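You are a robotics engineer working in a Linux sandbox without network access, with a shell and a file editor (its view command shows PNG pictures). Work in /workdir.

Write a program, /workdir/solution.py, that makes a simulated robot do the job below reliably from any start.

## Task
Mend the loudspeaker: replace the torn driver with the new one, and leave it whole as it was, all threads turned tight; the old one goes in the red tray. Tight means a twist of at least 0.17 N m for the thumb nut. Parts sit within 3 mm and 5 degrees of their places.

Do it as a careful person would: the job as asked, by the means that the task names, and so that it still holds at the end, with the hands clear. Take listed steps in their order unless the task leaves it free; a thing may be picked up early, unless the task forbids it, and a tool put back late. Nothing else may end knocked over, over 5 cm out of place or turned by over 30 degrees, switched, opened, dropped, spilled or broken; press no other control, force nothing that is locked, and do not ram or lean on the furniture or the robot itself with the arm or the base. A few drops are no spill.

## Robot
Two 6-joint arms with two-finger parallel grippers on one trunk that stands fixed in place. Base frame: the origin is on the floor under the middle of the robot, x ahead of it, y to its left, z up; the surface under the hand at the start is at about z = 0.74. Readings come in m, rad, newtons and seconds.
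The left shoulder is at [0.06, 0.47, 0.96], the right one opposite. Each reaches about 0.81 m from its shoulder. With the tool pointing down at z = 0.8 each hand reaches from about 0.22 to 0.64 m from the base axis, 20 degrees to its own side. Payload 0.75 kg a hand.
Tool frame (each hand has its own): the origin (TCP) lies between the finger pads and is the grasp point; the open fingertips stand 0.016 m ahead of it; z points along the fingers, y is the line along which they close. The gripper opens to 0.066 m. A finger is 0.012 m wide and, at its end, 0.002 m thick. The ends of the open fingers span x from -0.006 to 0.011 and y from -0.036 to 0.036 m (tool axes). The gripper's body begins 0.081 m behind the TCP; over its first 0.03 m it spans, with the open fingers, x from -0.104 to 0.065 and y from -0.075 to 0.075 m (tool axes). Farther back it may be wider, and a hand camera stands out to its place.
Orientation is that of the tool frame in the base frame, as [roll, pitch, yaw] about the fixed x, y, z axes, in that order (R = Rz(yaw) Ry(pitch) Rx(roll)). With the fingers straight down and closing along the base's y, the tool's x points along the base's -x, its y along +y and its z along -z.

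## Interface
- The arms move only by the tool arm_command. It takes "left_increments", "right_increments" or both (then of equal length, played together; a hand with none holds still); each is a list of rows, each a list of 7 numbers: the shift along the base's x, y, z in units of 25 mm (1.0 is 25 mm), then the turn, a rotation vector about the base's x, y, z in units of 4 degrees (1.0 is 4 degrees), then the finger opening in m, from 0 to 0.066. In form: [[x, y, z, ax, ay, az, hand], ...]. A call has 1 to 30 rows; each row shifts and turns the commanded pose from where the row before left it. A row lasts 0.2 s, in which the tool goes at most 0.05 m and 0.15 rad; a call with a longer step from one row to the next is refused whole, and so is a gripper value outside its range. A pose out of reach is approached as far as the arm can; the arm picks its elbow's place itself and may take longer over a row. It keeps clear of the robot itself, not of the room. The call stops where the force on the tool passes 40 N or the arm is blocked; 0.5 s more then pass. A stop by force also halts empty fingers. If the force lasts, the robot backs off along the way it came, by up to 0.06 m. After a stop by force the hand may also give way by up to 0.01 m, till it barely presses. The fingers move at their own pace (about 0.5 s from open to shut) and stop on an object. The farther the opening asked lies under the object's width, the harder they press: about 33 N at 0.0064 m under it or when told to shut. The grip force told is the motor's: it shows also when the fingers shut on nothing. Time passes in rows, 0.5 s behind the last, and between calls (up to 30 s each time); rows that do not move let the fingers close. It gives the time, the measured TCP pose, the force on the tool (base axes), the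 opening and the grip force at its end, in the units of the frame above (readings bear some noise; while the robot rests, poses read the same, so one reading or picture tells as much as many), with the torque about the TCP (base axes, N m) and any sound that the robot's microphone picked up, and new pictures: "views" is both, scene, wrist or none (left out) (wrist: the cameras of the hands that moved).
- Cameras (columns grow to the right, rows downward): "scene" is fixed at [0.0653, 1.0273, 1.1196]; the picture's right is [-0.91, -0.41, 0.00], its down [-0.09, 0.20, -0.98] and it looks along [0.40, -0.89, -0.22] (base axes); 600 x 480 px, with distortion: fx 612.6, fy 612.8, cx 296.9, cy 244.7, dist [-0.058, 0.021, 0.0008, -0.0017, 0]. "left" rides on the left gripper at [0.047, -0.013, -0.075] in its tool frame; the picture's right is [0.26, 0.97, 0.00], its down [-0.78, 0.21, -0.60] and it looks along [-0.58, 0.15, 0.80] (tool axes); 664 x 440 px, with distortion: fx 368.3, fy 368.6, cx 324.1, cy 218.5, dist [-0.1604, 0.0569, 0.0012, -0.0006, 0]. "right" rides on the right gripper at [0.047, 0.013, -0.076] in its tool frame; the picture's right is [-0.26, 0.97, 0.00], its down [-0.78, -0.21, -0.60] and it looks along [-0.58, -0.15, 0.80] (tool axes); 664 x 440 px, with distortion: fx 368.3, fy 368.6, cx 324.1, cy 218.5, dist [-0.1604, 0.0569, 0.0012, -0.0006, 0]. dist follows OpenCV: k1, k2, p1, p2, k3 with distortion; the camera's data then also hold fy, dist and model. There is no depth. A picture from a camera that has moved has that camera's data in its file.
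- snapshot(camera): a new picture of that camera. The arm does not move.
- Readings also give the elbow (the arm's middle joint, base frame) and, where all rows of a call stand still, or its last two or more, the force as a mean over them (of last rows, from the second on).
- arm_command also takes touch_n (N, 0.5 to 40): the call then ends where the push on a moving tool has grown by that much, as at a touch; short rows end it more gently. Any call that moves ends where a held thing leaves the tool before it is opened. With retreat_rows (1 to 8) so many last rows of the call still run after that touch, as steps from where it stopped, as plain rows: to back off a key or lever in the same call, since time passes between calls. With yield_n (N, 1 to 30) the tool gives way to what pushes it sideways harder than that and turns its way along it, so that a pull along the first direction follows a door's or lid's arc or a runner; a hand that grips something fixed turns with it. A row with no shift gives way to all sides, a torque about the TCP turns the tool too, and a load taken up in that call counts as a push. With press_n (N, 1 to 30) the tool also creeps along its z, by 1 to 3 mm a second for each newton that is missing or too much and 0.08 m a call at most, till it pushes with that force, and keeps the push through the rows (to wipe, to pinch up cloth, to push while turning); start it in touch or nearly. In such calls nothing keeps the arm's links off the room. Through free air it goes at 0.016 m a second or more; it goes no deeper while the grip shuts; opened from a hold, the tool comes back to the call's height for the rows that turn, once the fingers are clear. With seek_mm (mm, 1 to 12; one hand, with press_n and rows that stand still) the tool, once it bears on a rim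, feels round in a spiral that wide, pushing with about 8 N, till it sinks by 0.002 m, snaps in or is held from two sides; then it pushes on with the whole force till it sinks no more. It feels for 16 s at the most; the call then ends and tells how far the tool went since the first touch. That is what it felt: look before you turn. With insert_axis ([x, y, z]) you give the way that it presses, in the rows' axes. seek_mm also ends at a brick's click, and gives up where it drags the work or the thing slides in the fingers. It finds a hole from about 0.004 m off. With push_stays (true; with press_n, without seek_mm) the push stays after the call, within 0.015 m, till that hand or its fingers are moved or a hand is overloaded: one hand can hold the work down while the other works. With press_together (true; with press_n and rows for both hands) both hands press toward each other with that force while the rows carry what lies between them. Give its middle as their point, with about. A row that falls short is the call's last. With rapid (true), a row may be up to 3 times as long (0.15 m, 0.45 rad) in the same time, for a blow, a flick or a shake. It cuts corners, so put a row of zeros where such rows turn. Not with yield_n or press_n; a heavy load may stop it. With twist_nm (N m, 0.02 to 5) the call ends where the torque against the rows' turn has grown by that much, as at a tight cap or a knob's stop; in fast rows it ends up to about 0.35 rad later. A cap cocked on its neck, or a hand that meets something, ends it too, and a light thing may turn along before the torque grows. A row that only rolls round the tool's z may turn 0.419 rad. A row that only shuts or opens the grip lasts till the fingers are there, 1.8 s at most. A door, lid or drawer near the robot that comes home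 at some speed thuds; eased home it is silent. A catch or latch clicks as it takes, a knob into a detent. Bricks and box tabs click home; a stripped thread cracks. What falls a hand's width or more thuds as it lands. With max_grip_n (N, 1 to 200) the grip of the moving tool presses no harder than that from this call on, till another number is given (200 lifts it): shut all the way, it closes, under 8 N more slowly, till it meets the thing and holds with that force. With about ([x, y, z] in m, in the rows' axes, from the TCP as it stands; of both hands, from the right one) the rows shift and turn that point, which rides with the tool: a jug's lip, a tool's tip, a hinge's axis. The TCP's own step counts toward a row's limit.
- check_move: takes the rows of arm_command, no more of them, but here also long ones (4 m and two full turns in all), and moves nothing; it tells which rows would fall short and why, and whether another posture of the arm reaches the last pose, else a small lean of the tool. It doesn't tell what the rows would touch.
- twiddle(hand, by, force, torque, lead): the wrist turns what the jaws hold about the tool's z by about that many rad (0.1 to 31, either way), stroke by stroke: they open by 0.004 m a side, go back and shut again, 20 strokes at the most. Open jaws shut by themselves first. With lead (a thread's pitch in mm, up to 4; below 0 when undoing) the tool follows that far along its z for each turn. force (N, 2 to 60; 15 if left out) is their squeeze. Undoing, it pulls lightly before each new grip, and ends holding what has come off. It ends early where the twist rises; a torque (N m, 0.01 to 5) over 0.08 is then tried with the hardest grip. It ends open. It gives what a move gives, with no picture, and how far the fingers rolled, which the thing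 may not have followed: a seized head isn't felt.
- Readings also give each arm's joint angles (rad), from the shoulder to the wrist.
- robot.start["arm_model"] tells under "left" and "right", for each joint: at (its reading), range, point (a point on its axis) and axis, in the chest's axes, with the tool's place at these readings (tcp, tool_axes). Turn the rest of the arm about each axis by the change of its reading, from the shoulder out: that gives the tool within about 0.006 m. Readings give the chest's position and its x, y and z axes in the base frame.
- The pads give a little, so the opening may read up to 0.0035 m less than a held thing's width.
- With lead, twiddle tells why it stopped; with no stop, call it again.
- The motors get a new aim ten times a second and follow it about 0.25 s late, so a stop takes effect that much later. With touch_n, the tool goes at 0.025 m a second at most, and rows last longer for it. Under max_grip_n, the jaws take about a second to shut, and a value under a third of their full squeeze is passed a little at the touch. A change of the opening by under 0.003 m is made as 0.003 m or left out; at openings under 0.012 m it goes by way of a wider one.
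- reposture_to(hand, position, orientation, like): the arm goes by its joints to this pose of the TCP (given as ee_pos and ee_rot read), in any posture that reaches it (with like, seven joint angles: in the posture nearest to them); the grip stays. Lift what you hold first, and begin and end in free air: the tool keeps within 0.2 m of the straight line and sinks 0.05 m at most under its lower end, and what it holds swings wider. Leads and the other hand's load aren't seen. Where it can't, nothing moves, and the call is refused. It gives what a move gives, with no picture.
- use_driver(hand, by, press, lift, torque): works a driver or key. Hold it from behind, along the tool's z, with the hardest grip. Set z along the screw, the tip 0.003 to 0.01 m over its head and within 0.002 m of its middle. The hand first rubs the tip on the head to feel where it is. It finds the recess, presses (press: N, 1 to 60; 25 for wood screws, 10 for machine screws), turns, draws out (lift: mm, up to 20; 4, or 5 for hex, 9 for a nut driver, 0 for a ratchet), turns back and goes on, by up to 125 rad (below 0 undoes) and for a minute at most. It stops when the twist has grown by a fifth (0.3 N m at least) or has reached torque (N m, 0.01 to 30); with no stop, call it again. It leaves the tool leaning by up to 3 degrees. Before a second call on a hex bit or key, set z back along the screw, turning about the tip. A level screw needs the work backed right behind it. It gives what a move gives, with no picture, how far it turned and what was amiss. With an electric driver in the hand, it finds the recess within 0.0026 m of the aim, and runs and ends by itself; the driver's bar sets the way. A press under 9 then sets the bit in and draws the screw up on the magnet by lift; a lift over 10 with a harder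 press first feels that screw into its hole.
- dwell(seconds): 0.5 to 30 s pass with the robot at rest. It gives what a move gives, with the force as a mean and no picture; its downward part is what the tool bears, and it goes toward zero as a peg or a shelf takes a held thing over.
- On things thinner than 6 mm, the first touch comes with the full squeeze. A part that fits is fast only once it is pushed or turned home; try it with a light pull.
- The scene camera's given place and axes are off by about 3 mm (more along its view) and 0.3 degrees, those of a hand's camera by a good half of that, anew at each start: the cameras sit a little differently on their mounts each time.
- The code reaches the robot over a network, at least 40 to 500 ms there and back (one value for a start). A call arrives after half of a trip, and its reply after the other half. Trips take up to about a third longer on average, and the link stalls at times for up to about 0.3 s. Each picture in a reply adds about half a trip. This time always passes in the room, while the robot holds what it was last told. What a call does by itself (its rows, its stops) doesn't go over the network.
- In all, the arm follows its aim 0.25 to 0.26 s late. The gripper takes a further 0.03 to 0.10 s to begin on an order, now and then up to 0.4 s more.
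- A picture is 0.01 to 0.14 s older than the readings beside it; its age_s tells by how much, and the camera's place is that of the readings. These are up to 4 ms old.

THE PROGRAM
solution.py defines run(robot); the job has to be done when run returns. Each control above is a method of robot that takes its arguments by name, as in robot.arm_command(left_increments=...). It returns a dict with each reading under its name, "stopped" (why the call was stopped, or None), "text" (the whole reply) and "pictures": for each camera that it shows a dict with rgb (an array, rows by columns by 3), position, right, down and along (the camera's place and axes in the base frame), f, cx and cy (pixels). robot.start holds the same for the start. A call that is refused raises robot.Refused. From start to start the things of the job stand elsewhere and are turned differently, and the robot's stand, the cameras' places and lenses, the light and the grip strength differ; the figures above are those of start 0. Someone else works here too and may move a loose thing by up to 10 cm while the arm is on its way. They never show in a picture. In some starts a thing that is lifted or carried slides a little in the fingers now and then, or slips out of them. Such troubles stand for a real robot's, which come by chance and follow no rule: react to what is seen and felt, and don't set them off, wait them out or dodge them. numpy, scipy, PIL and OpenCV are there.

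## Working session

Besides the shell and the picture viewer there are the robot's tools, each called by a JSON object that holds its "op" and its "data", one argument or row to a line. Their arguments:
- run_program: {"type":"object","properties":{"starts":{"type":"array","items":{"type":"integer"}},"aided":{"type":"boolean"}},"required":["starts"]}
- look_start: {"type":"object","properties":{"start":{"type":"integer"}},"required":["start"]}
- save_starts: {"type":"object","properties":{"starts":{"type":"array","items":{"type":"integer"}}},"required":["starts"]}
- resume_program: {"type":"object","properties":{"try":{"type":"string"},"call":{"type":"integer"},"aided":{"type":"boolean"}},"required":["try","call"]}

Start 0 reads:
time_s: 0.0
left_ee_pos: [0.3236, 0.1406, 1.0243]
left_ee_rot: [3.13, -0.009, 3.138]
left_ft_force: [0.4, 0.0, -0.7]
left_ft_torque: [0.01, 0.0, 0.0]
left_gripper_width: 0.0659
left_grasp_force: 0.0
left_joint angles: [0.897, 0.227, 0.0, 1.395, -0.002, 1.536, 0.892]
left_elbow: [0.1379, 0.3722, 1.239]
right_ee_pos: [0.3235, -0.1397, 1.0241]
right_ee_rot: [-3.133, -0.01, -3.137]
right_ft_force: [0.4, -0.3, 0.4]
right_ft_torque: [0.0, -0.02, -0.01]
right_gripper_width: 0.0659
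right_grasp_force: 0.1
right_joint angles: [0.895, 0.229, 0.0, 1.393, 0.003, 1.536, 0.89]
right_elbow: [0.139, -0.3721, 1.2391]
chest position: [0.0001, -0.0001, 0.9598]
chest axes: [[1.0, 0.0, 0.0], [0.0, 1.0, 0.0], [0.0, 0.0, 1.0]]
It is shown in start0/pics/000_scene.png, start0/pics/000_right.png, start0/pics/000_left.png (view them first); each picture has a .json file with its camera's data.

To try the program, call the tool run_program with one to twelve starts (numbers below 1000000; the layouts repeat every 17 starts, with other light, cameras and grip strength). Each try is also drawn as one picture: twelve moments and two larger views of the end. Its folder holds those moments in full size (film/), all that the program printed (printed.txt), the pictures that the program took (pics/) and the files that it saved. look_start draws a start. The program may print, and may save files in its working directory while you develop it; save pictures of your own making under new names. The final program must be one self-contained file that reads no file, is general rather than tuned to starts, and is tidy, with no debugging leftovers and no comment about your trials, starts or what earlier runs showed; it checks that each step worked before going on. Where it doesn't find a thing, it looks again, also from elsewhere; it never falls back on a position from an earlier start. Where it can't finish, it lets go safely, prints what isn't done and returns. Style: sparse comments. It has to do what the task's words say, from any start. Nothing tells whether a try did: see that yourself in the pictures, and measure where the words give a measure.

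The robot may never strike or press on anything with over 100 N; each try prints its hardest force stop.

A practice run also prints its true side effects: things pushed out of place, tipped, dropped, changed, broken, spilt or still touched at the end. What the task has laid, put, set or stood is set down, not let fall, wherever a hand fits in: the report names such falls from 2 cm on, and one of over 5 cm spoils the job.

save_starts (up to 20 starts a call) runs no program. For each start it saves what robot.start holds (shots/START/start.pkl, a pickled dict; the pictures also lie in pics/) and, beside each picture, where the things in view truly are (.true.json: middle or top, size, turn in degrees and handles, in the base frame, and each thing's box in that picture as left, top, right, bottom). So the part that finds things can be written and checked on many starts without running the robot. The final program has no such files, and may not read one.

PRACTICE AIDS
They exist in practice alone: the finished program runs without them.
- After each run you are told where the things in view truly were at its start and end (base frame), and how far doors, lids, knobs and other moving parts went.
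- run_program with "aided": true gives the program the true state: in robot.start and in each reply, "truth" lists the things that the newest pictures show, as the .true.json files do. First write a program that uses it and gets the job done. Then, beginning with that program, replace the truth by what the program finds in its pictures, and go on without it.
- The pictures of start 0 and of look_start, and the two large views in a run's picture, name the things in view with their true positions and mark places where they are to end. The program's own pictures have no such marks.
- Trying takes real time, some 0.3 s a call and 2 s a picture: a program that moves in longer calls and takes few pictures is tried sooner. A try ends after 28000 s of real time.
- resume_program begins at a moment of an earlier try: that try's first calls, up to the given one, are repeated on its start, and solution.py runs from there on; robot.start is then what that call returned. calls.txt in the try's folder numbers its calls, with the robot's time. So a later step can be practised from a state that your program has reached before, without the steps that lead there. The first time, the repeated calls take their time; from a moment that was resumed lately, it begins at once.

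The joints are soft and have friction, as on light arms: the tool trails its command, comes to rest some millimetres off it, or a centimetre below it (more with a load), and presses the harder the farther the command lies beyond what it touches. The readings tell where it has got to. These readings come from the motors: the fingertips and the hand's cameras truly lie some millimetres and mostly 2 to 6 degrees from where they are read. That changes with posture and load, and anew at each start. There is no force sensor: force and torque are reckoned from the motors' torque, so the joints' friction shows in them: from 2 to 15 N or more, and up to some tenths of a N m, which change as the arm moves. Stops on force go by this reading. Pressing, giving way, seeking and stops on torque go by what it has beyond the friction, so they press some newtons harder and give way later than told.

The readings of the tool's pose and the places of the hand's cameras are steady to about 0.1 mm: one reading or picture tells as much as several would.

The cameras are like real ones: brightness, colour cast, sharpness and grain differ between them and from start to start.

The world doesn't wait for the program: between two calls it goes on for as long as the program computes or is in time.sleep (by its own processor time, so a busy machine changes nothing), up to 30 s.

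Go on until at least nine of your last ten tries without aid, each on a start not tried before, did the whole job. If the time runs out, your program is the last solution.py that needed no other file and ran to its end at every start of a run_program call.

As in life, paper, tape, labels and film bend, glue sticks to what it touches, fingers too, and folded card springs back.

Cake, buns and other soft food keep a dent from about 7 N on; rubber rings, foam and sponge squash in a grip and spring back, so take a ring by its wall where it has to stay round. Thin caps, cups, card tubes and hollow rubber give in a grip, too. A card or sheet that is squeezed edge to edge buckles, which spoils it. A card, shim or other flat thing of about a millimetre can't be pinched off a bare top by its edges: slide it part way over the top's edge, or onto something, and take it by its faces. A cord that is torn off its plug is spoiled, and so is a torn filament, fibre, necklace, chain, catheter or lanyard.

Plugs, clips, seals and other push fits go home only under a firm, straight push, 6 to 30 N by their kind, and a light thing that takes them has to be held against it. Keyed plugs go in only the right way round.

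```bash
cd /workdir; ls -laR . | head -50; cat start0/pics/*.json; nproc; free -g; python3 -V; pip list 2>/dev/null
```

```text
.:
total 16
drwxr-xr-x  4 agent agent 4096 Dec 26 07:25 .
drwxr-xr-x 22 root  root  4096 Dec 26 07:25 ..
drwxr-xr-x  2 agent agent 4096 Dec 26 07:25 pics
drwxr-xr-x  3 agent agent 4096 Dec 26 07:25 start0

./pics:
total 8
drwxr-xr-x 2 agent agent 4096 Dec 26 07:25 .
drwxr-xr-x 4 agent agent 4096 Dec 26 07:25 ..

./start0:
total 12
drwxr-xr-x 3 agent agent 4096 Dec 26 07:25 .
drwxr-xr-x 4 agent agent 4096 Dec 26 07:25 ..
drwxr-xr-x 2 agent agent 4096 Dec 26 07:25 pics

./start0/pics:
total 1188
drwxr-xr-x 2 agent agent   4096 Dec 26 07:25 .
drwxr-xr-x 3 agent agent   4096 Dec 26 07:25 ..
-rw-r--r-- 1 agent agent    277 Jan  1  1970 000_left.json
-rw-r--r-- 1 agent agent 433280 Jan  1  1970 000_left.png
-rw-r--r-- 1 agent agent    277 Jan  1  1970 000_right.json
-rw-r--r-- 1 agent agent 338463 Jan  1  1970 000_right.png
-rw-r--r-- 1 agent agent    274 Jan  1  1970 000_scene.json
-rw-r--r-- 1 agent agent 418017 Jan  1  1970 000_scene.png
{"position": [0.2769, 0.1272, 1.0987], "right": [-0.2524, 0.9675, 0.0138], "down": [0.7808, 0.1953, 0.5935], "along": [0.5715, 0.1606, -0.8047], "f": 368.3, "cx": 324.1, "cy": 218.5, "fy": 368.6, "dist": [-0.1604, 0.0569, 0.0012, -0.0006, 0], "model": "radial", "age_s": 0.037}{"position": [0.2776, -0.1263, 1.0996], "right": [0.252, 0.9676, -0.012], "down": [0.7828, -0.1966, 0.5905], "along": [0.569, -0.1582, -0.8069], "f": 368.3, "cx": 324.1, "cy": 218.5, "fy": 368.6, "dist": [-0.1604, 0.0569, 0.0012, -0.0006, 0], "model": "radial", "age_s": 0.033}{"position": [0.0653, 1.0273, 1.1196], "right": [-0.9111, -0.4122, 0.0], "down": [-0.0913, 0.2017, -0.9752], "along": [0.402, -0.8885, -0.2214], "f": 612.6, "cx": 296.9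, "cy": 244.7, "fy": 612.8, "dist": [-0.058, 0.021, 0.0008, -0.0017, 0], "model": "radial", "age_s": 0.02}2
               total        used        free      shared  buff/cache   available
Mem:               3           0           3           0           0           3
Swap:              0           0           0
Python 3.13.15
```

View /workdir/start0/pics/000_scene.png

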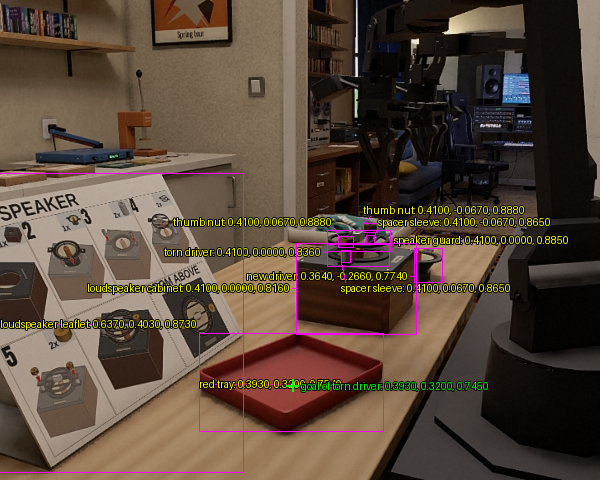

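View /workdir/start0/pics/000_right.png

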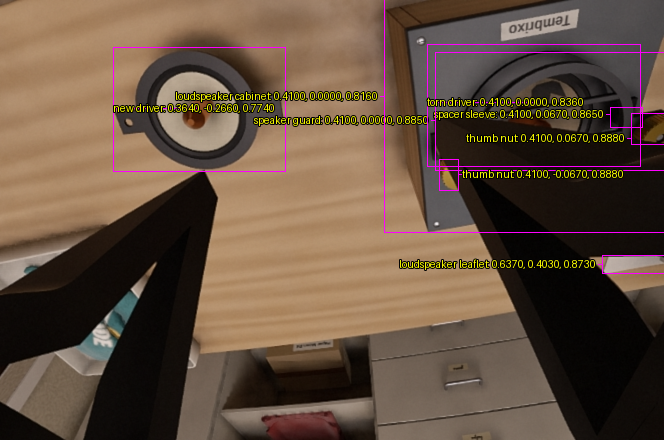

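View /workdir/start0/pics/000_left.png

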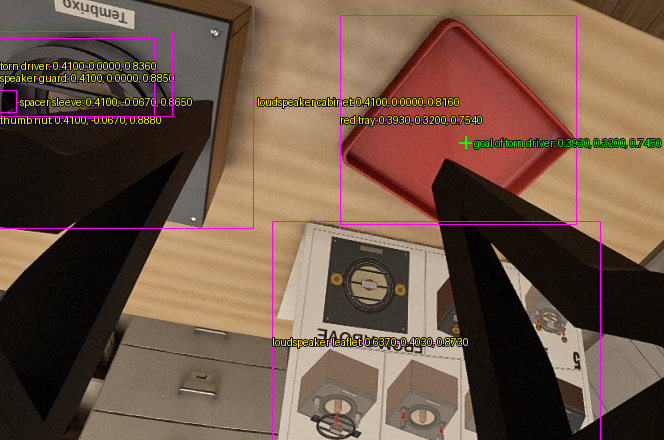

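{"op": "save_starts", "data": {
  "starts": [0,1,2,3,4,5,6,7,8,9,10,11,12,13,14,15,16]
}}

```text
shots/0: start.pkl, pics/000_scene.true.json, pics/000_right.true.json, pics/000_left.true.json
shots/1: start.pkl, pics/000_scene.true.json, pics/000_right.true.json, pics/000_left.true.json
shots/2: start.pkl, pics/000_scene.true.json, pics/000_right.true.json, pics/000_left.true.json
shots/3: start.pkl, pics/000_scene.true.json, pics/000_right.true.json, pics/000_left.true.json
shots/4: start.pkl, pics/000_scene.true.json, pics/000_right.true.json, pics/000_left.true.json
shots/5: start.pkl, pics/000_scene.true.json, pics/000_right.true.json, pics/000_left.true.json
shots/6: start.pkl, pics/000_scene.true.json, pics/000_right.true.json, pics/000_left.true.json
shots/7: start.pkl, pics/000_scene.true.json, pics/000_right.true.json, pics/000_left.true.json
shots/8: start.pkl, pics/000_scene.true.json, pics/000_right.true.json, pics/000_left.true.json
shots/9: start.pkl, pics/000_scene.true.json, pics/000_right.true.json, pics/000_left.true.json
shots/10: start.pkl, pics/000_scene.true.json, pics/000_right.true.json, pics/000_left.true.json
shots/11: start.pkl, pics/000_scene.true.json, pics/000_right.true.json, pics/000_left.true.json
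shots/12: start.pkl, pics/000_scene.true.json, pics/000_right.true.json, pics/000_left.true.json
shots/13: start.pkl, pics/000_scene.true.json, pics/000_right.true.json, pics/000_left.true.json
shots/14: start.pkl, pics/000_scene.true.json, pics/000_right.true.json, pics/000_left.true.json
shots/15: start.pkl, pics/000_scene.true.json, pics/000_right.true.json, pics/000_left.true.json
shots/16: start.pkl, pics/000_scene.true.json, pics/000_right.true.json, pics/000_left.true.json
```

```bash
cd /workdir; ls -R shots | head -30; cat shots/0/pics/*.true.json; python3 -c "
import numpy, scipy, cv2, PIL; print(numpy.__version__, scipy.__version__, cv2.__version__, PIL.__version__)
import pickle
d=pickle.load(open('shots/0/start.pkl','rb'))
for k,v in d.items():
    if k!='pictures': print(k, v)
for k,v in d['pictures'].items(): print(k,{a:b for a,b in v.items() if a!='rgb'})
"; which gcc cc; python3 -c "import matplotlib"; python3 -c "import torch"; python3 -c "import sklearn"
```

```text
shots:
0
1
10
11
12
13
14
15
16
2
3
4
5
6
7
8
9

shots/0:
pics
start.pkl

shots/0/pics:
000_left.json
000_left.png
000_left.true.json
000_right.json
000_right.png
000_right.true.json
{"time_s": 0.0, "things": [{"name": "new driver", "centre": [0.364, -0.266, 0.774], "size": [0.154, 0.112, 0.068], "yaw": -99.0, "tilt": 0, "foot_top_z": [0.74, 0.808]}, {"name": "spacer sleeve", "centre": [0.41, 0.067, 0.865], "size": [0.015, 0.015, 0.022], "yaw": -90.0, "tilt": 0, "foot_top_z": [0.854, 0.876]}, {"name": "spacer sleeve", "centre": [0.41, -0.067, 0.865], "size": [0.015, 0.015, 0.022], "yaw": -90.0, "tilt": 0, "foot_top_z": [0.854, 0.876], "box": [-19, 90, 16, 112]}, {"name": "speaker guard", "centre": [0.41, 0.0, 0.885], "size": [0.154, 0.112, 0.018], "yaw": -90.0, "tilt": 0, "foot_top_z": [0.876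, 0.894], "box": [-20, 38, 154, 118]}, {"name": "thumb nut", "centre": [0.41, 0.067, 0.888], "size": [0.025, 0.025, 0.014], "yaw": -90.0, "tilt": 0, "foot_top_z": [0.881, 0.895]}, {"name": "thumb nut", "centre": [0.41, -0.067, 0.888], "size": [0.025, 0.025, 0.014], "yaw": -90.0, "tilt": 0, "foot_top_z": [0.881, 0.895], "box": [-20, 104, -9, 118]}, {"name": "torn driver", "centre": [0.41, 0.0, 0.836], "size": [0.154, 0.112, 0.068], "yaw": -90.0, "tilt": 0, "foot_top_z": [0.802, 0.87], "box": [-15, 31, 172, 116]}, {"name": "red tray", "top": [0.393, 0.32, 0.745], "size": [0.186, 0.156], "yaw": -109.0}, {"name": "loudspeaker cabinet", "centre": [0.41, 0.0, 0.816], "size": [0.17, 0.17, 0.153], "yaw": -90.0, "tilt": 0, "foot_top_z": [0.74, 0.893], "box": [-21, -20, 253, 228]}, {"name": "red tray", "centre": [0.393, 0.32, 0.754], "size": [0.2, 0.17, 0.028], "yaw": -109.0, "tilt": 0, "foot_top_z": [0.74, 0.768], "box": [340, 15, 576, 224]}, {"name": "loudspeaker leaflet", "centre": [0.637, 0.403, 0.873], "size": [0.42, 0.193, 0.265], "yaw": -90.0, "tilt": 0, "foot_top_z": [0.74, 1.005], "box": [272, 221, 600, 459]}]}{"time_s": 0.0, "things": [{"name": "new driver", "centre": [0.364, -0.266, 0.774], "size": [0.154, 0.112, 0.068], "yaw": -99.0, "tilt": 0, "foot_top_z": [0.74, 0.808], "box": [113, 47, 285, 171]}, {"name": "spacer sleeve", "centre": [0.41, 0.067, 0.865], "size": [0.015, 0.015, 0.022], "yaw": -90.0, "tilt": 0, "foot_top_z": [0.854, 0.876], "box": [610, 107, 642, 127]}, {"name": "spacer sleeve", "centre": [0.41, -0.067, 0.865], "size": [0.015, 0.015, 0.022], "yaw": -90.0, "tilt": 0, "foot_top_z": [0.854, 0.876]}, {"name": "speaker guard", "centre": [0.41, 0.0, 0.885], "size": [0.154, 0.112, 0.018], "yaw": -90.0, "tilt": 0, "foot_top_z": [0.876, 0.894], "box": [435, 52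, 667, 170]}, {"name": "thumb nut", "centre": [0.41, 0.067, 0.888], "size": [0.025, 0.025, 0.014], "yaw": -90.0, "tilt": 0, "foot_top_z": [0.881, 0.895], "box": [631, 113, 667, 144]}, {"name": "thumb nut", "centre": [0.41, -0.067, 0.888], "size": [0.025, 0.025, 0.014], "yaw": -90.0, "tilt": 0, "foot_top_z": [0.881, 0.895], "box": [439, 159, 458, 190]}, {"name": "torn driver", "centre": [0.41, 0.0, 0.836], "size": [0.154, 0.112, 0.068], "yaw": -90.0, "tilt": 0, "foot_top_z": [0.802, 0.87], "box": [427, 44, 640, 166]}, {"name": "red tray", "top": [0.393, 0.32, 0.745], "size": [0.186, 0.156], "yaw": -109.0}, {"name": "loudspeaker cabinet", "centre": [0.41, 0.0, 0.816], "size": [0.17, 0.17, 0.153], "yaw": -90.0, "tilt": 0, "foot_top_z": [0.74, 0.893], "box": [384, -20, 668, 232]}, {"name": "red tray", "centre": [0.393, 0.32, 0.754], "size": [0.2, 0.17, 0.028], "yaw": -109.0, "tilt": 0, "foot_top_z": [0.74, 0.768]}, {"name": "loudspeaker leaflet", "centre": [0.637, 0.403, 0.873], "size": [0.42, 0.193, 0.265], "yaw": -90.0, "tilt": 0, "foot_top_z": [0.74, 1.005], "box": [602, 255, 668, 273]}]}{"time_s": 0.0, "things": [{"name": "new driver", "centre": [0.364, -0.266, 0.774], "size": [0.154, 0.112, 0.068], "yaw": -99.0, "tilt": 0, "foot_top_z": [0.74, 0.808], "box": [414, 248, 442, 282]}, {"name": "spacer sleeve", "centre": [0.41, 0.067, 0.865], "size": [0.015, 0.015, 0.022], "yaw": -90.0, "tilt": 0, "foot_top_z": [0.854, 0.876], "box": [341, 250, 350, 262]}, {"name": "spacer sleeve", "centre": [0.41, -0.067, 0.865], "size": [0.015, 0.015, 0.022], "yaw": -90.0, "tilt": 0, "foot_top_z": [0.854, 0.876], "box": [366, 235, 374, 244]}, {"name": "speaker guard", "centre": [0.41, 0.0, 0.885], "size": [0.154, 0.112, 0.018], "yaw": -90.0, "tilt": 0, "foot_top_z": [0.876, 0.894], "box":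 [327, 230, 390, 251]}, {"name": "thumb nut", "centre": [0.41, 0.067, 0.888], "size": [0.025, 0.025, 0.014], "yaw": -90.0, "tilt": 0, "foot_top_z": [0.881, 0.895], "box": [338, 236, 353, 247]}, {"name": "thumb nut", "centre": [0.41, -0.067, 0.888], "size": [0.025, 0.025, 0.014], "yaw": -90.0, "tilt": 0, "foot_top_z": [0.881, 0.895], "box": [363, 223, 377, 232]}, {"name": "torn driver", "centre": [0.41, 0.0, 0.836], "size": [0.154, 0.112, 0.068], "yaw": -90.0, "tilt": 0, "foot_top_z": [0.802, 0.87], "box": [327, 244, 389, 266]}, {"name": "red tray", "top": [0.393, 0.32, 0.745], "size": [0.186, 0.156], "yaw": -109.0}, {"name": "loudspeaker cabinet", "centre": [0.41, 0.0, 0.816], "size": [0.17, 0.17, 0.153], "yaw": -90.0, "tilt": 0, "foot_top_z": [0.74, 0.893], "box": [296, 243, 416, 334]}, {"name": "red tray", "centre": [0.393, 0.32, 0.754], "size": [0.2, 0.17, 0.028], "yaw": -109.0, "tilt": 0, "foot_top_z": [0.74, 0.768], "box": [199, 333, 383, 431]}, {"name": "loudspeaker leaflet", "centre": [0.637, 0.403, 0.873], "size": [0.42, 0.193, 0.265], "yaw": -90.0, "tilt": 0, "foot_top_z": [0.74, 1.005], "box": [-15, 173, 243, 472]}]}2.3.5 1.16.1 4.12.0 12.3.0
stopped None
text time_s: 0.0
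left_ee_pos: [0.3236, 0.1406, 1.0243]
left_ee_rot: [3.13, -0.009, 3.138]
left_ft_force: [0.4, 0.0, -0.7]
left_ft_torque: [0.01, 0.0, 0.0]
left_gripper_width: 0.0659
left_grasp_force: 0.0
left_joint angles: [0.897, 0.227, 0.0, 1.395, -0.002, 1.536, 0.892]
left_elbow: [0.1379, 0.3722, 1.239]
right_ee_pos: [0.3235, -0.1397, 1.0241]
right_ee_rot: [-3.133, -0.01, -3.137]
right_ft_force: [0.4, -0.3, 0.4]
right_ft_torque: [0.0, -0.02, -0.01]
right_gripper_width: 0.0659
right_grasp_force: 0.1
right_joint angles: [0.895, 0.229, 0.0, 1.393, 0.003, 1.536, 0.89]
right_elbow: [0.139, -0.3721, 1.2391]
chest position: [0.0001, -0.0001, 0.9598]
chest axes: [[1.0, 0.0, 0.0], [0.0, 1.0, 0.0], [0.0, 0.0, 1.0]]
time_s 0.0
left_ee_pos [0.3236, 0.1406, 1.0243]
left_ee_rot [3.13, -0.009, 3.138]
left_ft_force [0.4, 0.0, -0.7]
left_ft_torque [0.01, 0.0, 0.0]
left_gripper_width 0.0659
left_grasp_force 0.0
left_joint angles [0.897, 0.227, 0.0, 1.395, -0.002, 1.536, 0.892]
left_elbow [0.1379, 0.3722, 1.239]
right_ee_pos [0.3235, -0.1397, 1.0241]
right_ee_rot [-3.133, -0.01, -3.137]
right_ft_force [0.4, -0.3, 0.4]
right_ft_torque [0.0, -0.02, -0.01]
right_gripper_width 0.0659
right_grasp_force 0.1
right_joint angles [0.895, 0.229, 0.0, 1.393, 0.003, 1.536, 0.89]
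right_elbow [0.139, -0.3721, 1.2391]
chest position [0.0001, -0.0001, 0.9598]
chest axes [[1.0, 0.0, 0.0], [0.0, 1.0, 0.0], [0.0, 0.0, 1.0]]
arm_model {'left': {'at': [0.8964, 0.22602, 0.0, 1.39469, -0.00087, 1.53624, 0.89256], 'range': [[-3.05433, 3.05433], [-1.81514, 1.22173], [0.0, 0.0], [0.03491, 3.10669], [-3.05433, 3.05433], [-1.8326, 2.19911], [-3.05433, 3.05433]], 'point': [[0.06, 0.47, -0.048], [0.06, 0.47, 0.0], [0.06, 0.47, 0.0], [0.1382, 0.3721, 0.279], [0.2629, 0.2161, 0.269], [0.3253, 0.1381, 0.2641], [0.3244, 0.1394, 0.1593]], 'axis': [[0.0, 0.0, -1.0], [0.7811, 0.6244, 0.0], [0.0, 0.0, 0.0], [0.7811, 0.6244, 0.0], [-0.6236, 0.7802, 0.0499], [0.7812, 0.6243, 0.001], [0.0088, -0.0125, 0.9999]], 'slides': [False, False, False, False, False, False, False], 'tcp': [0.3236, 0.1406, 0.0643], 'tool_axes': [[-1.0, 0.0031, 0.008], [0.0032, 0.9999, 0.0125], [-0.008, 0.0125, -0.9999]]}, 'right': {'at': [0.89588, 0.22794, 0.0, 1.39225, 0.00332, 1.53589, 0.89029], 'range': [[-3.05433, 3.05433], [-1.81514, 1.22173], [0.0, 0.0], [0.03491, 3.10669], [-3.05433, 3.05433], [-1.8326, 2.19911], [-3.05433, 3.05433]], 'point': [[0.06, -0.47, -0.0481], [0.06, -0.47, 0.0], [0.06, -0.47, 0.0], [0.1386, -0.3718, 0.2788], [0.2634, -0.2158, 0.2689], [0.3258, -0.1378, 0.2639], [0.3246, -0.1388, 0.1592]], 'axis': [[0.0, 0.0, 1.0], [-0.7807, 0.6249, 0.0], [0.0, 0.0, 0.0], [-0.7807, 0.6249, 0.0], [0.6241, 0.7798, -0.0495], [-0.7806, 0.625, 0.0032], [-0.0116, -0.0093, -0.9999]], 'slides': [False, False, False, False, False, False, False], 'tcp': [0.3236, -0.1397, 0.0642], 'tool_axes': [[-0.9999, -0.0046, 0.0109], [-0.0047, 0.9999, -0.0093], [-0.0108, -0.0093, -0.9999]]}}
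scene {'position': array([0.0653, 1.0273, 1.1196]), 'right': array([-0.9111, -0.4122,  0.    ]), 'down': array([-0.0913,  0.2017, -0.9752]), 'along': array([ 0.402 , -0.8885, -0.2214]), 'f': 612.6, 'cx': 296.9, 'cy': 244.7, 'fy': 612.8, 'dist': array([-0.058 ,  0.021 ,  0.0008, -0.0017,  0.    ]), 'model': 'radial', 'age_s': 0.02}
right {'position': array([ 0.2776, -0.1263,  1.0996]), 'right': array([ 0.252 ,  0.9676, -0.012 ]), 'down': array([ 0.7828, -0.1966,  0.5905]), 'along': array([ 0.569 , -0.1582, -0.8069]), 'f': 368.3, 'cx': 324.1, 'cy': 218.5, 'fy': 368.6, 'dist': array([-0.1604,  0.0569,  0.0012, -0.0006,  0.    ]), 'model': 'radial', 'age_s': 0.033}
left {'position': array([0.2769, 0.1272, 1.0987]), 'right': array([-0.2524,  0.9675,  0.0138]), 'down': array([0.7808, 0.1953, 0.5935]), 'along': array([ 0.5715,  0.1606, -0.8047]), 'f': 368.3, 'cx': 324.1, 'cy': 218.5, 'fy': 368.6, 'dist': array([-0.1604,  0.0569,  0.0012, -0.0006,  0.    ]), 'model': 'radial', 'age_s': 0.037}which: no gcc in (/usr/local/sbin:/usr/local/bin:/usr/sbin:/usr/bin:/sbin:/bin)
which: no cc in (/usr/local/sbin:/usr/local/bin:/usr/sbin:/usr/bin:/sbin:/bin)
Traceback (most recent call last):
  File "<string>", line 1, in <module>
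    import matplotlib
ModuleNotFoundError: No module named 'matplotlib'
Traceback (most recent call last):
  File "<string>", line 1, in <module>
    import torch
ModuleNotFoundError: No module named 'torch'
Traceback (most recent call last):
  File "<string>", line 1, in <module>
    import sklearn
ModuleNotFoundError: No module named 'sklearn'
```

```bash
cd /workdir; mkdir -p v; cat > tab.py <<'E'
import json,pickle
for s in range(17):
    T=json.load(open(f'shots/{s}/pics/000_scene.true.json'))['things']
    d=pickle.load(open(f'shots/{s}/start.pkl','rb'))
    print(s, d['left_ee_pos'], d['chest position'], d['pictures']['scene']['position'])
    for t in T:
        if 'centre' in t: print('   ',t['name'],t['centre'],t['size'],t['yaw'],t['foot_top_z'])
E
python3 tab.py
python3 -c "
import pickle,numpy as np,cv2
for k in range(0,17,4):
    rows=[]
    for s in range(k,min(17,k+4)):
        d=pickle.load(open(f'shots/{s}/start.pkl','rb'))['pictures']
        rows.append(np.hstack([cv2.resize(d['scene']['rgb'],(550,440)),d['right']['rgb'],d['left']['rgb']]))
    cv2.imwrite(f'v/m{k}.png',np.vstack(rows)[:,:,::-1])
"
```

```text
0 [0.3236, 0.1406, 1.0243] [0.0001, -0.0001, 0.9598] [0.0653 1.0273 1.1196]
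    new driver [0.364, -0.266, 0.774] [0.154, 0.112, 0.068] -99.0 [0.74, 0.808]
    spacer sleeve [0.41, 0.067, 0.865] [0.015, 0.015, 0.022] -90.0 [0.854, 0.876]
    spacer sleeve [0.41, -0.067, 0.865] [0.015, 0.015, 0.022] -90.0 [0.854, 0.876]
    speaker guard [0.41, 0.0, 0.885] [0.154, 0.112, 0.018] -90.0 [0.876, 0.894]
    thumb nut [0.41, 0.067, 0.888] [0.025, 0.025, 0.014] -90.0 [0.881, 0.895]
    thumb nut [0.41, -0.067, 0.888] [0.025, 0.025, 0.014] -90.0 [0.881, 0.895]
    torn driver [0.41, 0.0, 0.836] [0.154, 0.112, 0.068] -90.0 [0.802, 0.87]
    loudspeaker cabinet [0.41, 0.0, 0.816] [0.17, 0.17, 0.153] -90.0 [0.74, 0.893]
    red tray [0.393, 0.32, 0.754] [0.2, 0.17, 0.028] -109.0 [0.74, 0.768]
    loudspeaker leaflet [0.637, 0.403, 0.873] [0.42, 0.193, 0.265] -90.0 [0.74, 1.005]
1 [0.2714, 0.0977, 1.0806] [-0.0001, -0.0001, 0.9601] [0.1193 0.7476 1.5772]
    new driver [0.432, -0.281, 0.774] [0.154, 0.112, 0.068] -102.0 [0.74, 0.808]
    spacer sleeve [0.46, 0.017, 0.865] [0.015, 0.015, 0.022] -90.0 [0.854, 0.876]
    spacer sleeve [0.46, -0.117, 0.865] [0.015, 0.015, 0.022] -90.0 [0.854, 0.876]
    speaker guard [0.46, -0.05, 0.885] [0.154, 0.112, 0.018] -90.0 [0.876, 0.894]
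    thumb nut [0.46, 0.017, 0.888] [0.025, 0.025, 0.014] -90.0 [0.881, 0.895]
    thumb nut [0.46, -0.117, 0.888] [0.025, 0.025, 0.014] -90.0 [0.881, 0.895]
    torn driver [0.46, -0.05, 0.836] [0.154, 0.112, 0.068] -90.0 [0.802, 0.87]
    loudspeaker cabinet [0.46, -0.05, 0.816] [0.17, 0.17, 0.153] -90.0 [0.74, 0.893]
    red tray [0.409, 0.248, 0.754] [0.2, 0.17, 0.028] -99.0 [0.74, 0.768]
2 [0.3144, 0.1618, 1.1026] [-0.0, -0.0001, 0.9599] [-0.2351 -0.462   1.5193]
    new driver [0.422, -0.264, 0.774] [0.154, 0.112, 0.068] 80.0 [0.74, 0.808]
    spacer sleeve [0.41, 0.067, 0.865] [0.015, 0.015, 0.022] -90.0 [0.854, 0.876]
    spacer sleeve [0.41, -0.067, 0.865] [0.015, 0.015, 0.022] -90.0 [0.854, 0.876]
    speaker guard [0.41, 0.0, 0.885] [0.154, 0.112, 0.018] -90.0 [0.876, 0.894]
    thumb nut [0.41, 0.067, 0.888] [0.025, 0.025, 0.014] -90.0 [0.881, 0.895]
    thumb nut [0.41, -0.067, 0.888] [0.025, 0.025, 0.014] -90.0 [0.881, 0.895]
    torn driver [0.41, 0.0, 0.836] [0.154, 0.112, 0.068] -90.0 [0.802, 0.87]
    loudspeaker cabinet [0.41, 0.0, 0.816] [0.17, 0.17, 0.153] -90.0 [0.74, 0.893]
    red tray [0.361, 0.297, 0.754] [0.2, 0.17, 0.028] -100.0 [0.74, 0.768]
3 [0.276, 0.0861, 1.0707] [0.0001, 0.0001, 0.9601] [0.1919 0.8591 1.539 ]
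    new driver [0.486, -0.301, 0.774] [0.154, 0.112, 0.068] 96.0 [0.74, 0.808]
    spacer sleeve [0.46, 0.017, 0.865] [0.015, 0.015, 0.022] -90.0 [0.854, 0.876]
    spacer sleeve [0.46, -0.117, 0.865] [0.015, 0.015, 0.022] -90.0 [0.854, 0.876]
    speaker guard [0.46, -0.05, 0.885] [0.154, 0.112, 0.018] -90.0 [0.876, 0.894]
    thumb nut [0.46, 0.017, 0.888] [0.025, 0.025, 0.014] -90.0 [0.881, 0.895]
    thumb nut [0.46, -0.117, 0.888] [0.025, 0.025, 0.014] -90.0 [0.881, 0.895]
    torn driver [0.46, -0.05, 0.836] [0.154, 0.112, 0.068] -90.0 [0.802, 0.87]
    loudspeaker cabinet [0.46, -0.05, 0.816] [0.17, 0.17, 0.153] -90.0 [0.74, 0.893]
    red tray [0.399, 0.231, 0.754] [0.2, 0.17, 0.028] -94.0 [0.74, 0.768]
4 [0.2805, 0.0697, 1.0822] [-0.0001, 0.0001, 0.96] [0.0904 0.8065 1.5369]
    new driver [0.392, -0.318, 0.774] [0.154, 0.112, 0.068] 91.0 [0.74, 0.808]
    spacer sleeve [0.41, 0.017, 0.865] [0.015, 0.015, 0.022] -90.0 [0.854, 0.876]
    spacer sleeve [0.41, -0.117, 0.865] [0.015, 0.015, 0.022] -90.0 [0.854, 0.876]
    speaker guard [0.41, -0.05, 0.885] [0.154, 0.112, 0.018] -90.0 [0.876, 0.894]
    thumb nut [0.41, 0.017, 0.888] [0.025, 0.025, 0.014] -90.0 [0.881, 0.895]
    thumb nut [0.41, -0.117, 0.888] [0.025, 0.025, 0.014] -90.0 [0.881, 0.895]
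    torn driver [0.41, -0.05, 0.836] [0.154, 0.112, 0.068] -90.0 [0.802, 0.87]
    loudspeaker cabinet [0.41, -0.05, 0.816] [0.17, 0.17, 0.153] -90.0 [0.74, 0.893]
    red tray [0.357, 0.248, 0.754] [0.2, 0.17, 0.028] -91.0 [0.74, 0.768]
5 [0.3439, 0.0787, 1.023] [0.0002, 0.0, 0.9599] [ 0.1417 -0.9245  1.1599]
    new driver [0.397, -0.36, 0.774] [0.154, 0.112, 0.068] -41.0 [0.74, 0.808]
    spacer sleeve [0.41, 0.017, 0.865] [0.015, 0.015, 0.022] -90.0 [0.854, 0.876]
    spacer sleeve [0.41, -0.117, 0.865] [0.015, 0.015, 0.022] -90.0 [0.854, 0.876]
    speaker guard [0.41, -0.05, 0.885] [0.154, 0.112, 0.018] -90.0 [0.876, 0.894]
    thumb nut [0.41, 0.017, 0.888] [0.025, 0.025, 0.014] -90.0 [0.881, 0.895]
    thumb nut [0.41, -0.117, 0.888] [0.025, 0.025, 0.014] -90.0 [0.881, 0.895]
    torn driver [0.41, -0.05, 0.836] [0.154, 0.112, 0.068] -90.0 [0.802, 0.87]
    loudspeaker cabinet [0.41, -0.05, 0.816] [0.17, 0.17, 0.153] -90.0 [0.74, 0.893]
    red tray [0.376, 0.216, 0.754] [0.2, 0.17, 0.028] -79.0 [0.74, 0.768]
    loudspeaker leaflet [0.636, 0.334, 0.873] [0.42, 0.193, 0.265] -83.0 [0.74, 1.005]
6 [0.2763, 0.0845, 1.0665] [-0.0, 0.0002, 0.96] [0.0915 0.858  1.432 ]
    new driver [0.438, -0.335, 0.774] [0.154, 0.112, 0.068] 97.0 [0.74, 0.808]
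    spacer sleeve [0.46, 0.017, 0.865] [0.015, 0.015, 0.022] -90.0 [0.854, 0.876]
    spacer sleeve [0.46, -0.117, 0.865] [0.015, 0.015, 0.022] -90.0 [0.854, 0.876]
    speaker guard [0.46, -0.05, 0.885] [0.154, 0.112, 0.018] -90.0 [0.876, 0.894]
    thumb nut [0.46, 0.017, 0.888] [0.025, 0.025, 0.014] -90.0 [0.881, 0.895]
    thumb nut [0.46, -0.117, 0.888] [0.025, 0.025, 0.014] -90.0 [0.881, 0.895]
    torn driver [0.46, -0.05, 0.836] [0.154, 0.112, 0.068] -90.0 [0.802, 0.87]
    loudspeaker cabinet [0.46, -0.05, 0.816] [0.17, 0.17, 0.153] -90.0 [0.74, 0.893]
    red tray [0.444, 0.258, 0.754] [0.2, 0.17, 0.028] -105.0 [0.74, 0.768]
7 [0.3145, 0.1622, 1.103] [-0.0001, -0.0002, 0.96] [0.2271 0.9471 1.508 ]
    new driver [0.403, -0.27, 0.774] [0.154, 0.112, 0.068] 21.0 [0.74, 0.808]
    spacer sleeve [0.41, 0.067, 0.865] [0.015, 0.015, 0.022] -90.0 [0.854, 0.876]
    spacer sleeve [0.41, -0.067, 0.865] [0.015, 0.015, 0.022] -90.0 [0.854, 0.876]
    speaker guard [0.41, 0.0, 0.885] [0.154, 0.112, 0.018] -90.0 [0.876, 0.894]
    thumb nut [0.41, 0.067, 0.888] [0.025, 0.025, 0.014] -90.0 [0.881, 0.895]
    thumb nut [0.41, -0.067, 0.888] [0.025, 0.025, 0.014] -90.0 [0.881, 0.895]
    torn driver [0.41, 0.0, 0.836] [0.154, 0.112, 0.068] -90.0 [0.802, 0.87]
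    loudspeaker cabinet [0.41, 0.0, 0.816] [0.17, 0.17, 0.153] -90.0 [0.74, 0.893]
    red tray [0.366, 0.314, 0.754] [0.2, 0.17, 0.028] -104.0 [0.74, 0.768]
8 [0.277, 0.0812, 1.0558] [-0.0, -0.0001, 0.9601] [0.238  0.8105 1.4849]
    new driver [0.511, -0.33, 0.774] [0.154, 0.112, 0.068] -94.0 [0.74, 0.808]
    spacer sleeve [0.51, -0.033, 0.865] [0.015, 0.015, 0.022] -90.0 [0.854, 0.876]
    spacer sleeve [0.51, -0.167, 0.865] [0.015, 0.015, 0.022] -90.0 [0.854, 0.876]
    speaker guard [0.51, -0.1, 0.885] [0.154, 0.112, 0.018] -90.0 [0.876, 0.894]
    thumb nut [0.51, -0.033, 0.888] [0.025, 0.025, 0.014] -90.0 [0.881, 0.895]
    thumb nut [0.51, -0.167, 0.888] [0.025, 0.025, 0.014] -90.0 [0.881, 0.895]
    torn driver [0.51, -0.1, 0.836] [0.154, 0.112, 0.068] -90.0 [0.802, 0.87]
    loudspeaker cabinet [0.51, -0.1, 0.816] [0.17, 0.17, 0.153] -90.0 [0.74, 0.893]
    red tray [0.471, 0.215, 0.754] [0.2, 0.17, 0.028] -73.0 [0.74, 0.768]
9 [0.325, 0.1383, 1.0238] [-0.0, 0.0002, 0.9599] [0.0256 0.8713 1.4517]
    new driver [0.421, -0.3, 0.774] [0.154, 0.112, 0.068] -26.0 [0.74, 0.808]
    spacer sleeve [0.46, 0.067, 0.865] [0.015, 0.015, 0.022] -90.0 [0.854, 0.876]
    spacer sleeve [0.46, -0.067, 0.865] [0.015, 0.015, 0.022] -90.0 [0.854, 0.876]
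    speaker guard [0.46, 0.0, 0.885] [0.154, 0.112, 0.018] -90.0 [0.876, 0.894]
    thumb nut [0.46, 0.067, 0.888] [0.025, 0.025, 0.014] -90.0 [0.881, 0.895]
    thumb nut [0.46, -0.067, 0.888] [0.025, 0.025, 0.014] -90.0 [0.881, 0.895]
    torn driver [0.46, 0.0, 0.836] [0.154, 0.112, 0.068] -90.0 [0.802, 0.87]
    loudspeaker cabinet [0.46, 0.0, 0.816] [0.17, 0.17, 0.153] -90.0 [0.74, 0.893]
    red tray [0.448, 0.309, 0.754] [0.2, 0.17, 0.028] -100.0 [0.74, 0.768]
10 [0.2955, 0.1954, 1.1147] [-0.0001, 0.0001, 0.96] [0.0615 1.0023 1.4254]
    new driver [0.356, -0.221, 0.774] [0.154, 0.112, 0.068] 81.0 [0.74, 0.808]
    spacer sleeve [0.41, 0.117, 0.865] [0.015, 0.015, 0.022] -90.0 [0.854, 0.876]
    spacer sleeve [0.41, -0.017, 0.865] [0.015, 0.015, 0.022] -90.0 [0.854, 0.876]
    speaker guard [0.41, 0.05, 0.885] [0.154, 0.112, 0.018] -90.0 [0.876, 0.894]
    thumb nut [0.41, 0.117, 0.888] [0.025, 0.025, 0.014] -90.0 [0.881, 0.895]
    thumb nut [0.41, -0.017, 0.888] [0.025, 0.025, 0.014] -90.0 [0.881, 0.895]
    torn driver [0.41, 0.05, 0.836] [0.154, 0.112, 0.068] -90.0 [0.802, 0.87]
    loudspeaker cabinet [0.41, 0.05, 0.816] [0.17, 0.17, 0.153] -90.0 [0.74, 0.893]
    red tray [0.389, 0.35, 0.754] [0.2, 0.17, 0.028] -70.0 [0.74, 0.768]
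11 [0.2744, 0.0911, 1.0954] [0.0, 0.0, 0.96] [-0.3933 -0.5358  1.1951]
    new driver [0.4, -0.275, 0.774] [0.154, 0.112, 0.068] -121.0 [0.74, 0.808]
    spacer sleeve [0.41, 0.017, 0.865] [0.015, 0.015, 0.022] -90.0 [0.854, 0.876]
    spacer sleeve [0.41, -0.117, 0.865] [0.015, 0.015, 0.022] -90.0 [0.854, 0.876]
    speaker guard [0.41, -0.05, 0.885] [0.154, 0.112, 0.018] -90.0 [0.876, 0.894]
    thumb nut [0.41, 0.017, 0.888] [0.025, 0.025, 0.014] -90.0 [0.881, 0.895]
    thumb nut [0.41, -0.117, 0.888] [0.025, 0.025, 0.014] -90.0 [0.881, 0.895]
    torn driver [0.41, -0.05, 0.836] [0.154, 0.112, 0.068] -90.0 [0.802, 0.87]
    loudspeaker cabinet [0.41, -0.05, 0.816] [0.17, 0.17, 0.153] -90.0 [0.74, 0.893]
    red tray [0.353, 0.231, 0.754] [0.2, 0.17, 0.028] -84.0 [0.74, 0.768]
12 [0.3209, 0.1464, 1.0487] [0.0, -0.0001, 0.96] [0.0217 1.001  1.2305]
    new driver [0.389, -0.266, 0.774] [0.154, 0.112, 0.068] -72.0 [0.74, 0.808]
    spacer sleeve [0.41, 0.067, 0.865] [0.015, 0.015, 0.022] -90.0 [0.854, 0.876]
    spacer sleeve [0.41, -0.067, 0.865] [0.015, 0.015, 0.022] -90.0 [0.854, 0.876]
    speaker guard [0.41, 0.0, 0.885] [0.154, 0.112, 0.018] -90.0 [0.876, 0.894]
    thumb nut [0.41, 0.067, 0.888] [0.025, 0.025, 0.014] -90.0 [0.881, 0.895]
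    thumb nut [0.41, -0.067, 0.888] [0.025, 0.025, 0.014] -90.0 [0.881, 0.895]
    torn driver [0.41, 0.0, 0.836] [0.154, 0.112, 0.068] -90.0 [0.802, 0.87]
    loudspeaker cabinet [0.41, 0.0, 0.816] [0.17, 0.17, 0.153] -90.0 [0.74, 0.893]
    red tray [0.389, 0.311, 0.754] [0.2, 0.17, 0.028] -110.0 [0.74, 0.768]
13 [0.2722, 0.0978, 1.072] [0.0001, -0.0, 0.9601] [0.0522 0.8754 1.4973]
    new driver [0.392, -0.277, 0.774] [0.154, 0.112, 0.068] 51.0 [0.74, 0.808]
    spacer sleeve [0.41, 0.067, 0.865] [0.015, 0.015, 0.022] -90.0 [0.854, 0.876]
    spacer sleeve [0.41, -0.067, 0.865] [0.015, 0.015, 0.022] -90.0 [0.854, 0.876]
    speaker guard [0.41, 0.0, 0.885] [0.154, 0.112, 0.018] -90.0 [0.876, 0.894]
    thumb nut [0.41, 0.067, 0.888] [0.025, 0.025, 0.014] -90.0 [0.881, 0.895]
    thumb nut [0.41, -0.067, 0.888] [0.025, 0.025, 0.014] -90.0 [0.881, 0.895]
    torn driver [0.41, 0.0, 0.836] [0.154, 0.112, 0.068] -90.0 [0.802, 0.87]
    loudspeaker cabinet [0.41, 0.0, 0.816] [0.17, 0.17, 0.153] -90.0 [0.74, 0.893]
    red tray [0.381, 0.281, 0.754] [0.2, 0.17, 0.028] -100.0 [0.74, 0.768]
14 [0.3296, 0.1248, 1.0237] [0.0001, 0.0, 0.9599] [-0.2045 -0.4784  1.4998]
    new driver [0.414, -0.267, 0.774] [0.154, 0.112, 0.068] -119.0 [0.74, 0.808]
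    spacer sleeve [0.46, 0.017, 0.865] [0.015, 0.015, 0.022] -90.0 [0.854, 0.876]
    spacer sleeve [0.46, -0.117, 0.865] [0.015, 0.015, 0.022] -90.0 [0.854, 0.876]
    speaker guard [0.46, -0.05, 0.885] [0.154, 0.112, 0.018] -90.0 [0.876, 0.894]
    thumb nut [0.46, 0.017, 0.888] [0.025, 0.025, 0.014] -90.0 [0.881, 0.895]
    thumb nut [0.46, -0.117, 0.888] [0.025, 0.025, 0.014] -90.0 [0.881, 0.895]
    torn driver [0.46, -0.05, 0.836] [0.154, 0.112, 0.068] -90.0 [0.802, 0.87]
    red tray [0.415, 0.228, 0.754] [0.2, 0.17, 0.028] -99.0 [0.74, 0.768]
    loudspeaker cabinet [0.46, -0.05, 0.816] [0.17, 0.17, 0.153] -90.0 [0.74, 0.893]
    preamp valve [0.348, 0.145, 0.608] [0.021, 0.021, 0.058] -102.0 [0.579, 0.637]
    preamp valve [0.348, 0.065, 0.608] [0.021, 0.021, 0.058] -82.0 [0.579, 0.637]
    preamp valve [0.348, 0.225, 0.608] [0.021, 0.021, 0.058] -81.0 [0.579, 0.637]
15 [0.3515, 0.2257, 1.0244] [0.0, -0.0002, 0.9599] [-0.2183 -0.3878  1.4903]
    new driver [0.425, -0.195, 0.774] [0.154, 0.112, 0.068] -17.0 [0.74, 0.808]
    spacer sleeve [0.46, 0.117, 0.865] [0.015, 0.015, 0.022] -90.0 [0.854, 0.876]
    spacer sleeve [0.46, -0.017, 0.865] [0.015, 0.015, 0.022] -90.0 [0.854, 0.876]
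    speaker guard [0.46, 0.05, 0.885] [0.154, 0.112, 0.018] -90.0 [0.876, 0.894]
    thumb nut [0.46, 0.117, 0.888] [0.025, 0.025, 0.014] -90.0 [0.881, 0.895]
    thumb nut [0.46, -0.017, 0.888] [0.025, 0.025, 0.014] -90.0 [0.881, 0.895]
    torn driver [0.46, 0.05, 0.836] [0.154, 0.112, 0.068] -90.0 [0.802, 0.87]
    loudspeaker cabinet [0.46, 0.05, 0.816] [0.17, 0.17, 0.153] -90.0 [0.74, 0.893]
    red tray [0.409, 0.359, 0.754] [0.2, 0.17, 0.028] -76.0 [0.74, 0.768]
    preamp valve [0.348, 0.245, 0.608] [0.021, 0.021, 0.058] -102.0 [0.579, 0.637]
    preamp valve [0.348, 0.165, 0.608] [0.021, 0.021, 0.058] -82.0 [0.579, 0.637]
    preamp valve [0.348, 0.325, 0.608] [0.021, 0.021, 0.058] -81.0 [0.579, 0.637]
    fuse cap [0.348, -0.05, 0.587] [0.022, 0.022, 0.025] -90.0 [0.575, 0.6]
    lamp jewel [0.348, -0.13, 0.585] [0.022, 0.022, 0.02] -90.0 [0.575, 0.595]
    loudspeaker leaflet [0.675, 0.468, 0.873] [0.42, 0.193, 0.265] -96.0 [0.74, 1.005]
16 [0.357, 0.2928, 1.1021] [-0.0, -0.0, 0.9599] [-0.0024  0.8207  1.5755]
    new driver [0.436, -0.113, 0.774] [0.154, 0.112, 0.068] -38.0 [0.74, 0.808]
    spacer sleeve [0.46, 0.167, 0.865] [0.015, 0.015, 0.022] -90.0 [0.854, 0.876]
    spacer sleeve [0.46, 0.033, 0.865] [0.015, 0.015, 0.022] -90.0 [0.854, 0.876]
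    speaker guard [0.46, 0.1, 0.885] [0.154, 0.112, 0.018] -90.0 [0.876, 0.894]
    thumb nut [0.46, 0.167, 0.888] [0.025, 0.025, 0.014] -90.0 [0.881, 0.895]
    thumb nut [0.46, 0.033, 0.888] [0.025, 0.025, 0.014] -90.0 [0.881, 0.895]
    torn driver [0.46, 0.1, 0.836] [0.154, 0.112, 0.068] -90.0 [0.802, 0.87]
    loudspeaker cabinet [0.46, 0.1, 0.816] [0.17, 0.17, 0.153] -90.0 [0.74, 0.893]
    red tray [0.422, 0.39, 0.754] [0.2, 0.17, 0.028] -72.0 [0.74, 0.768]
```

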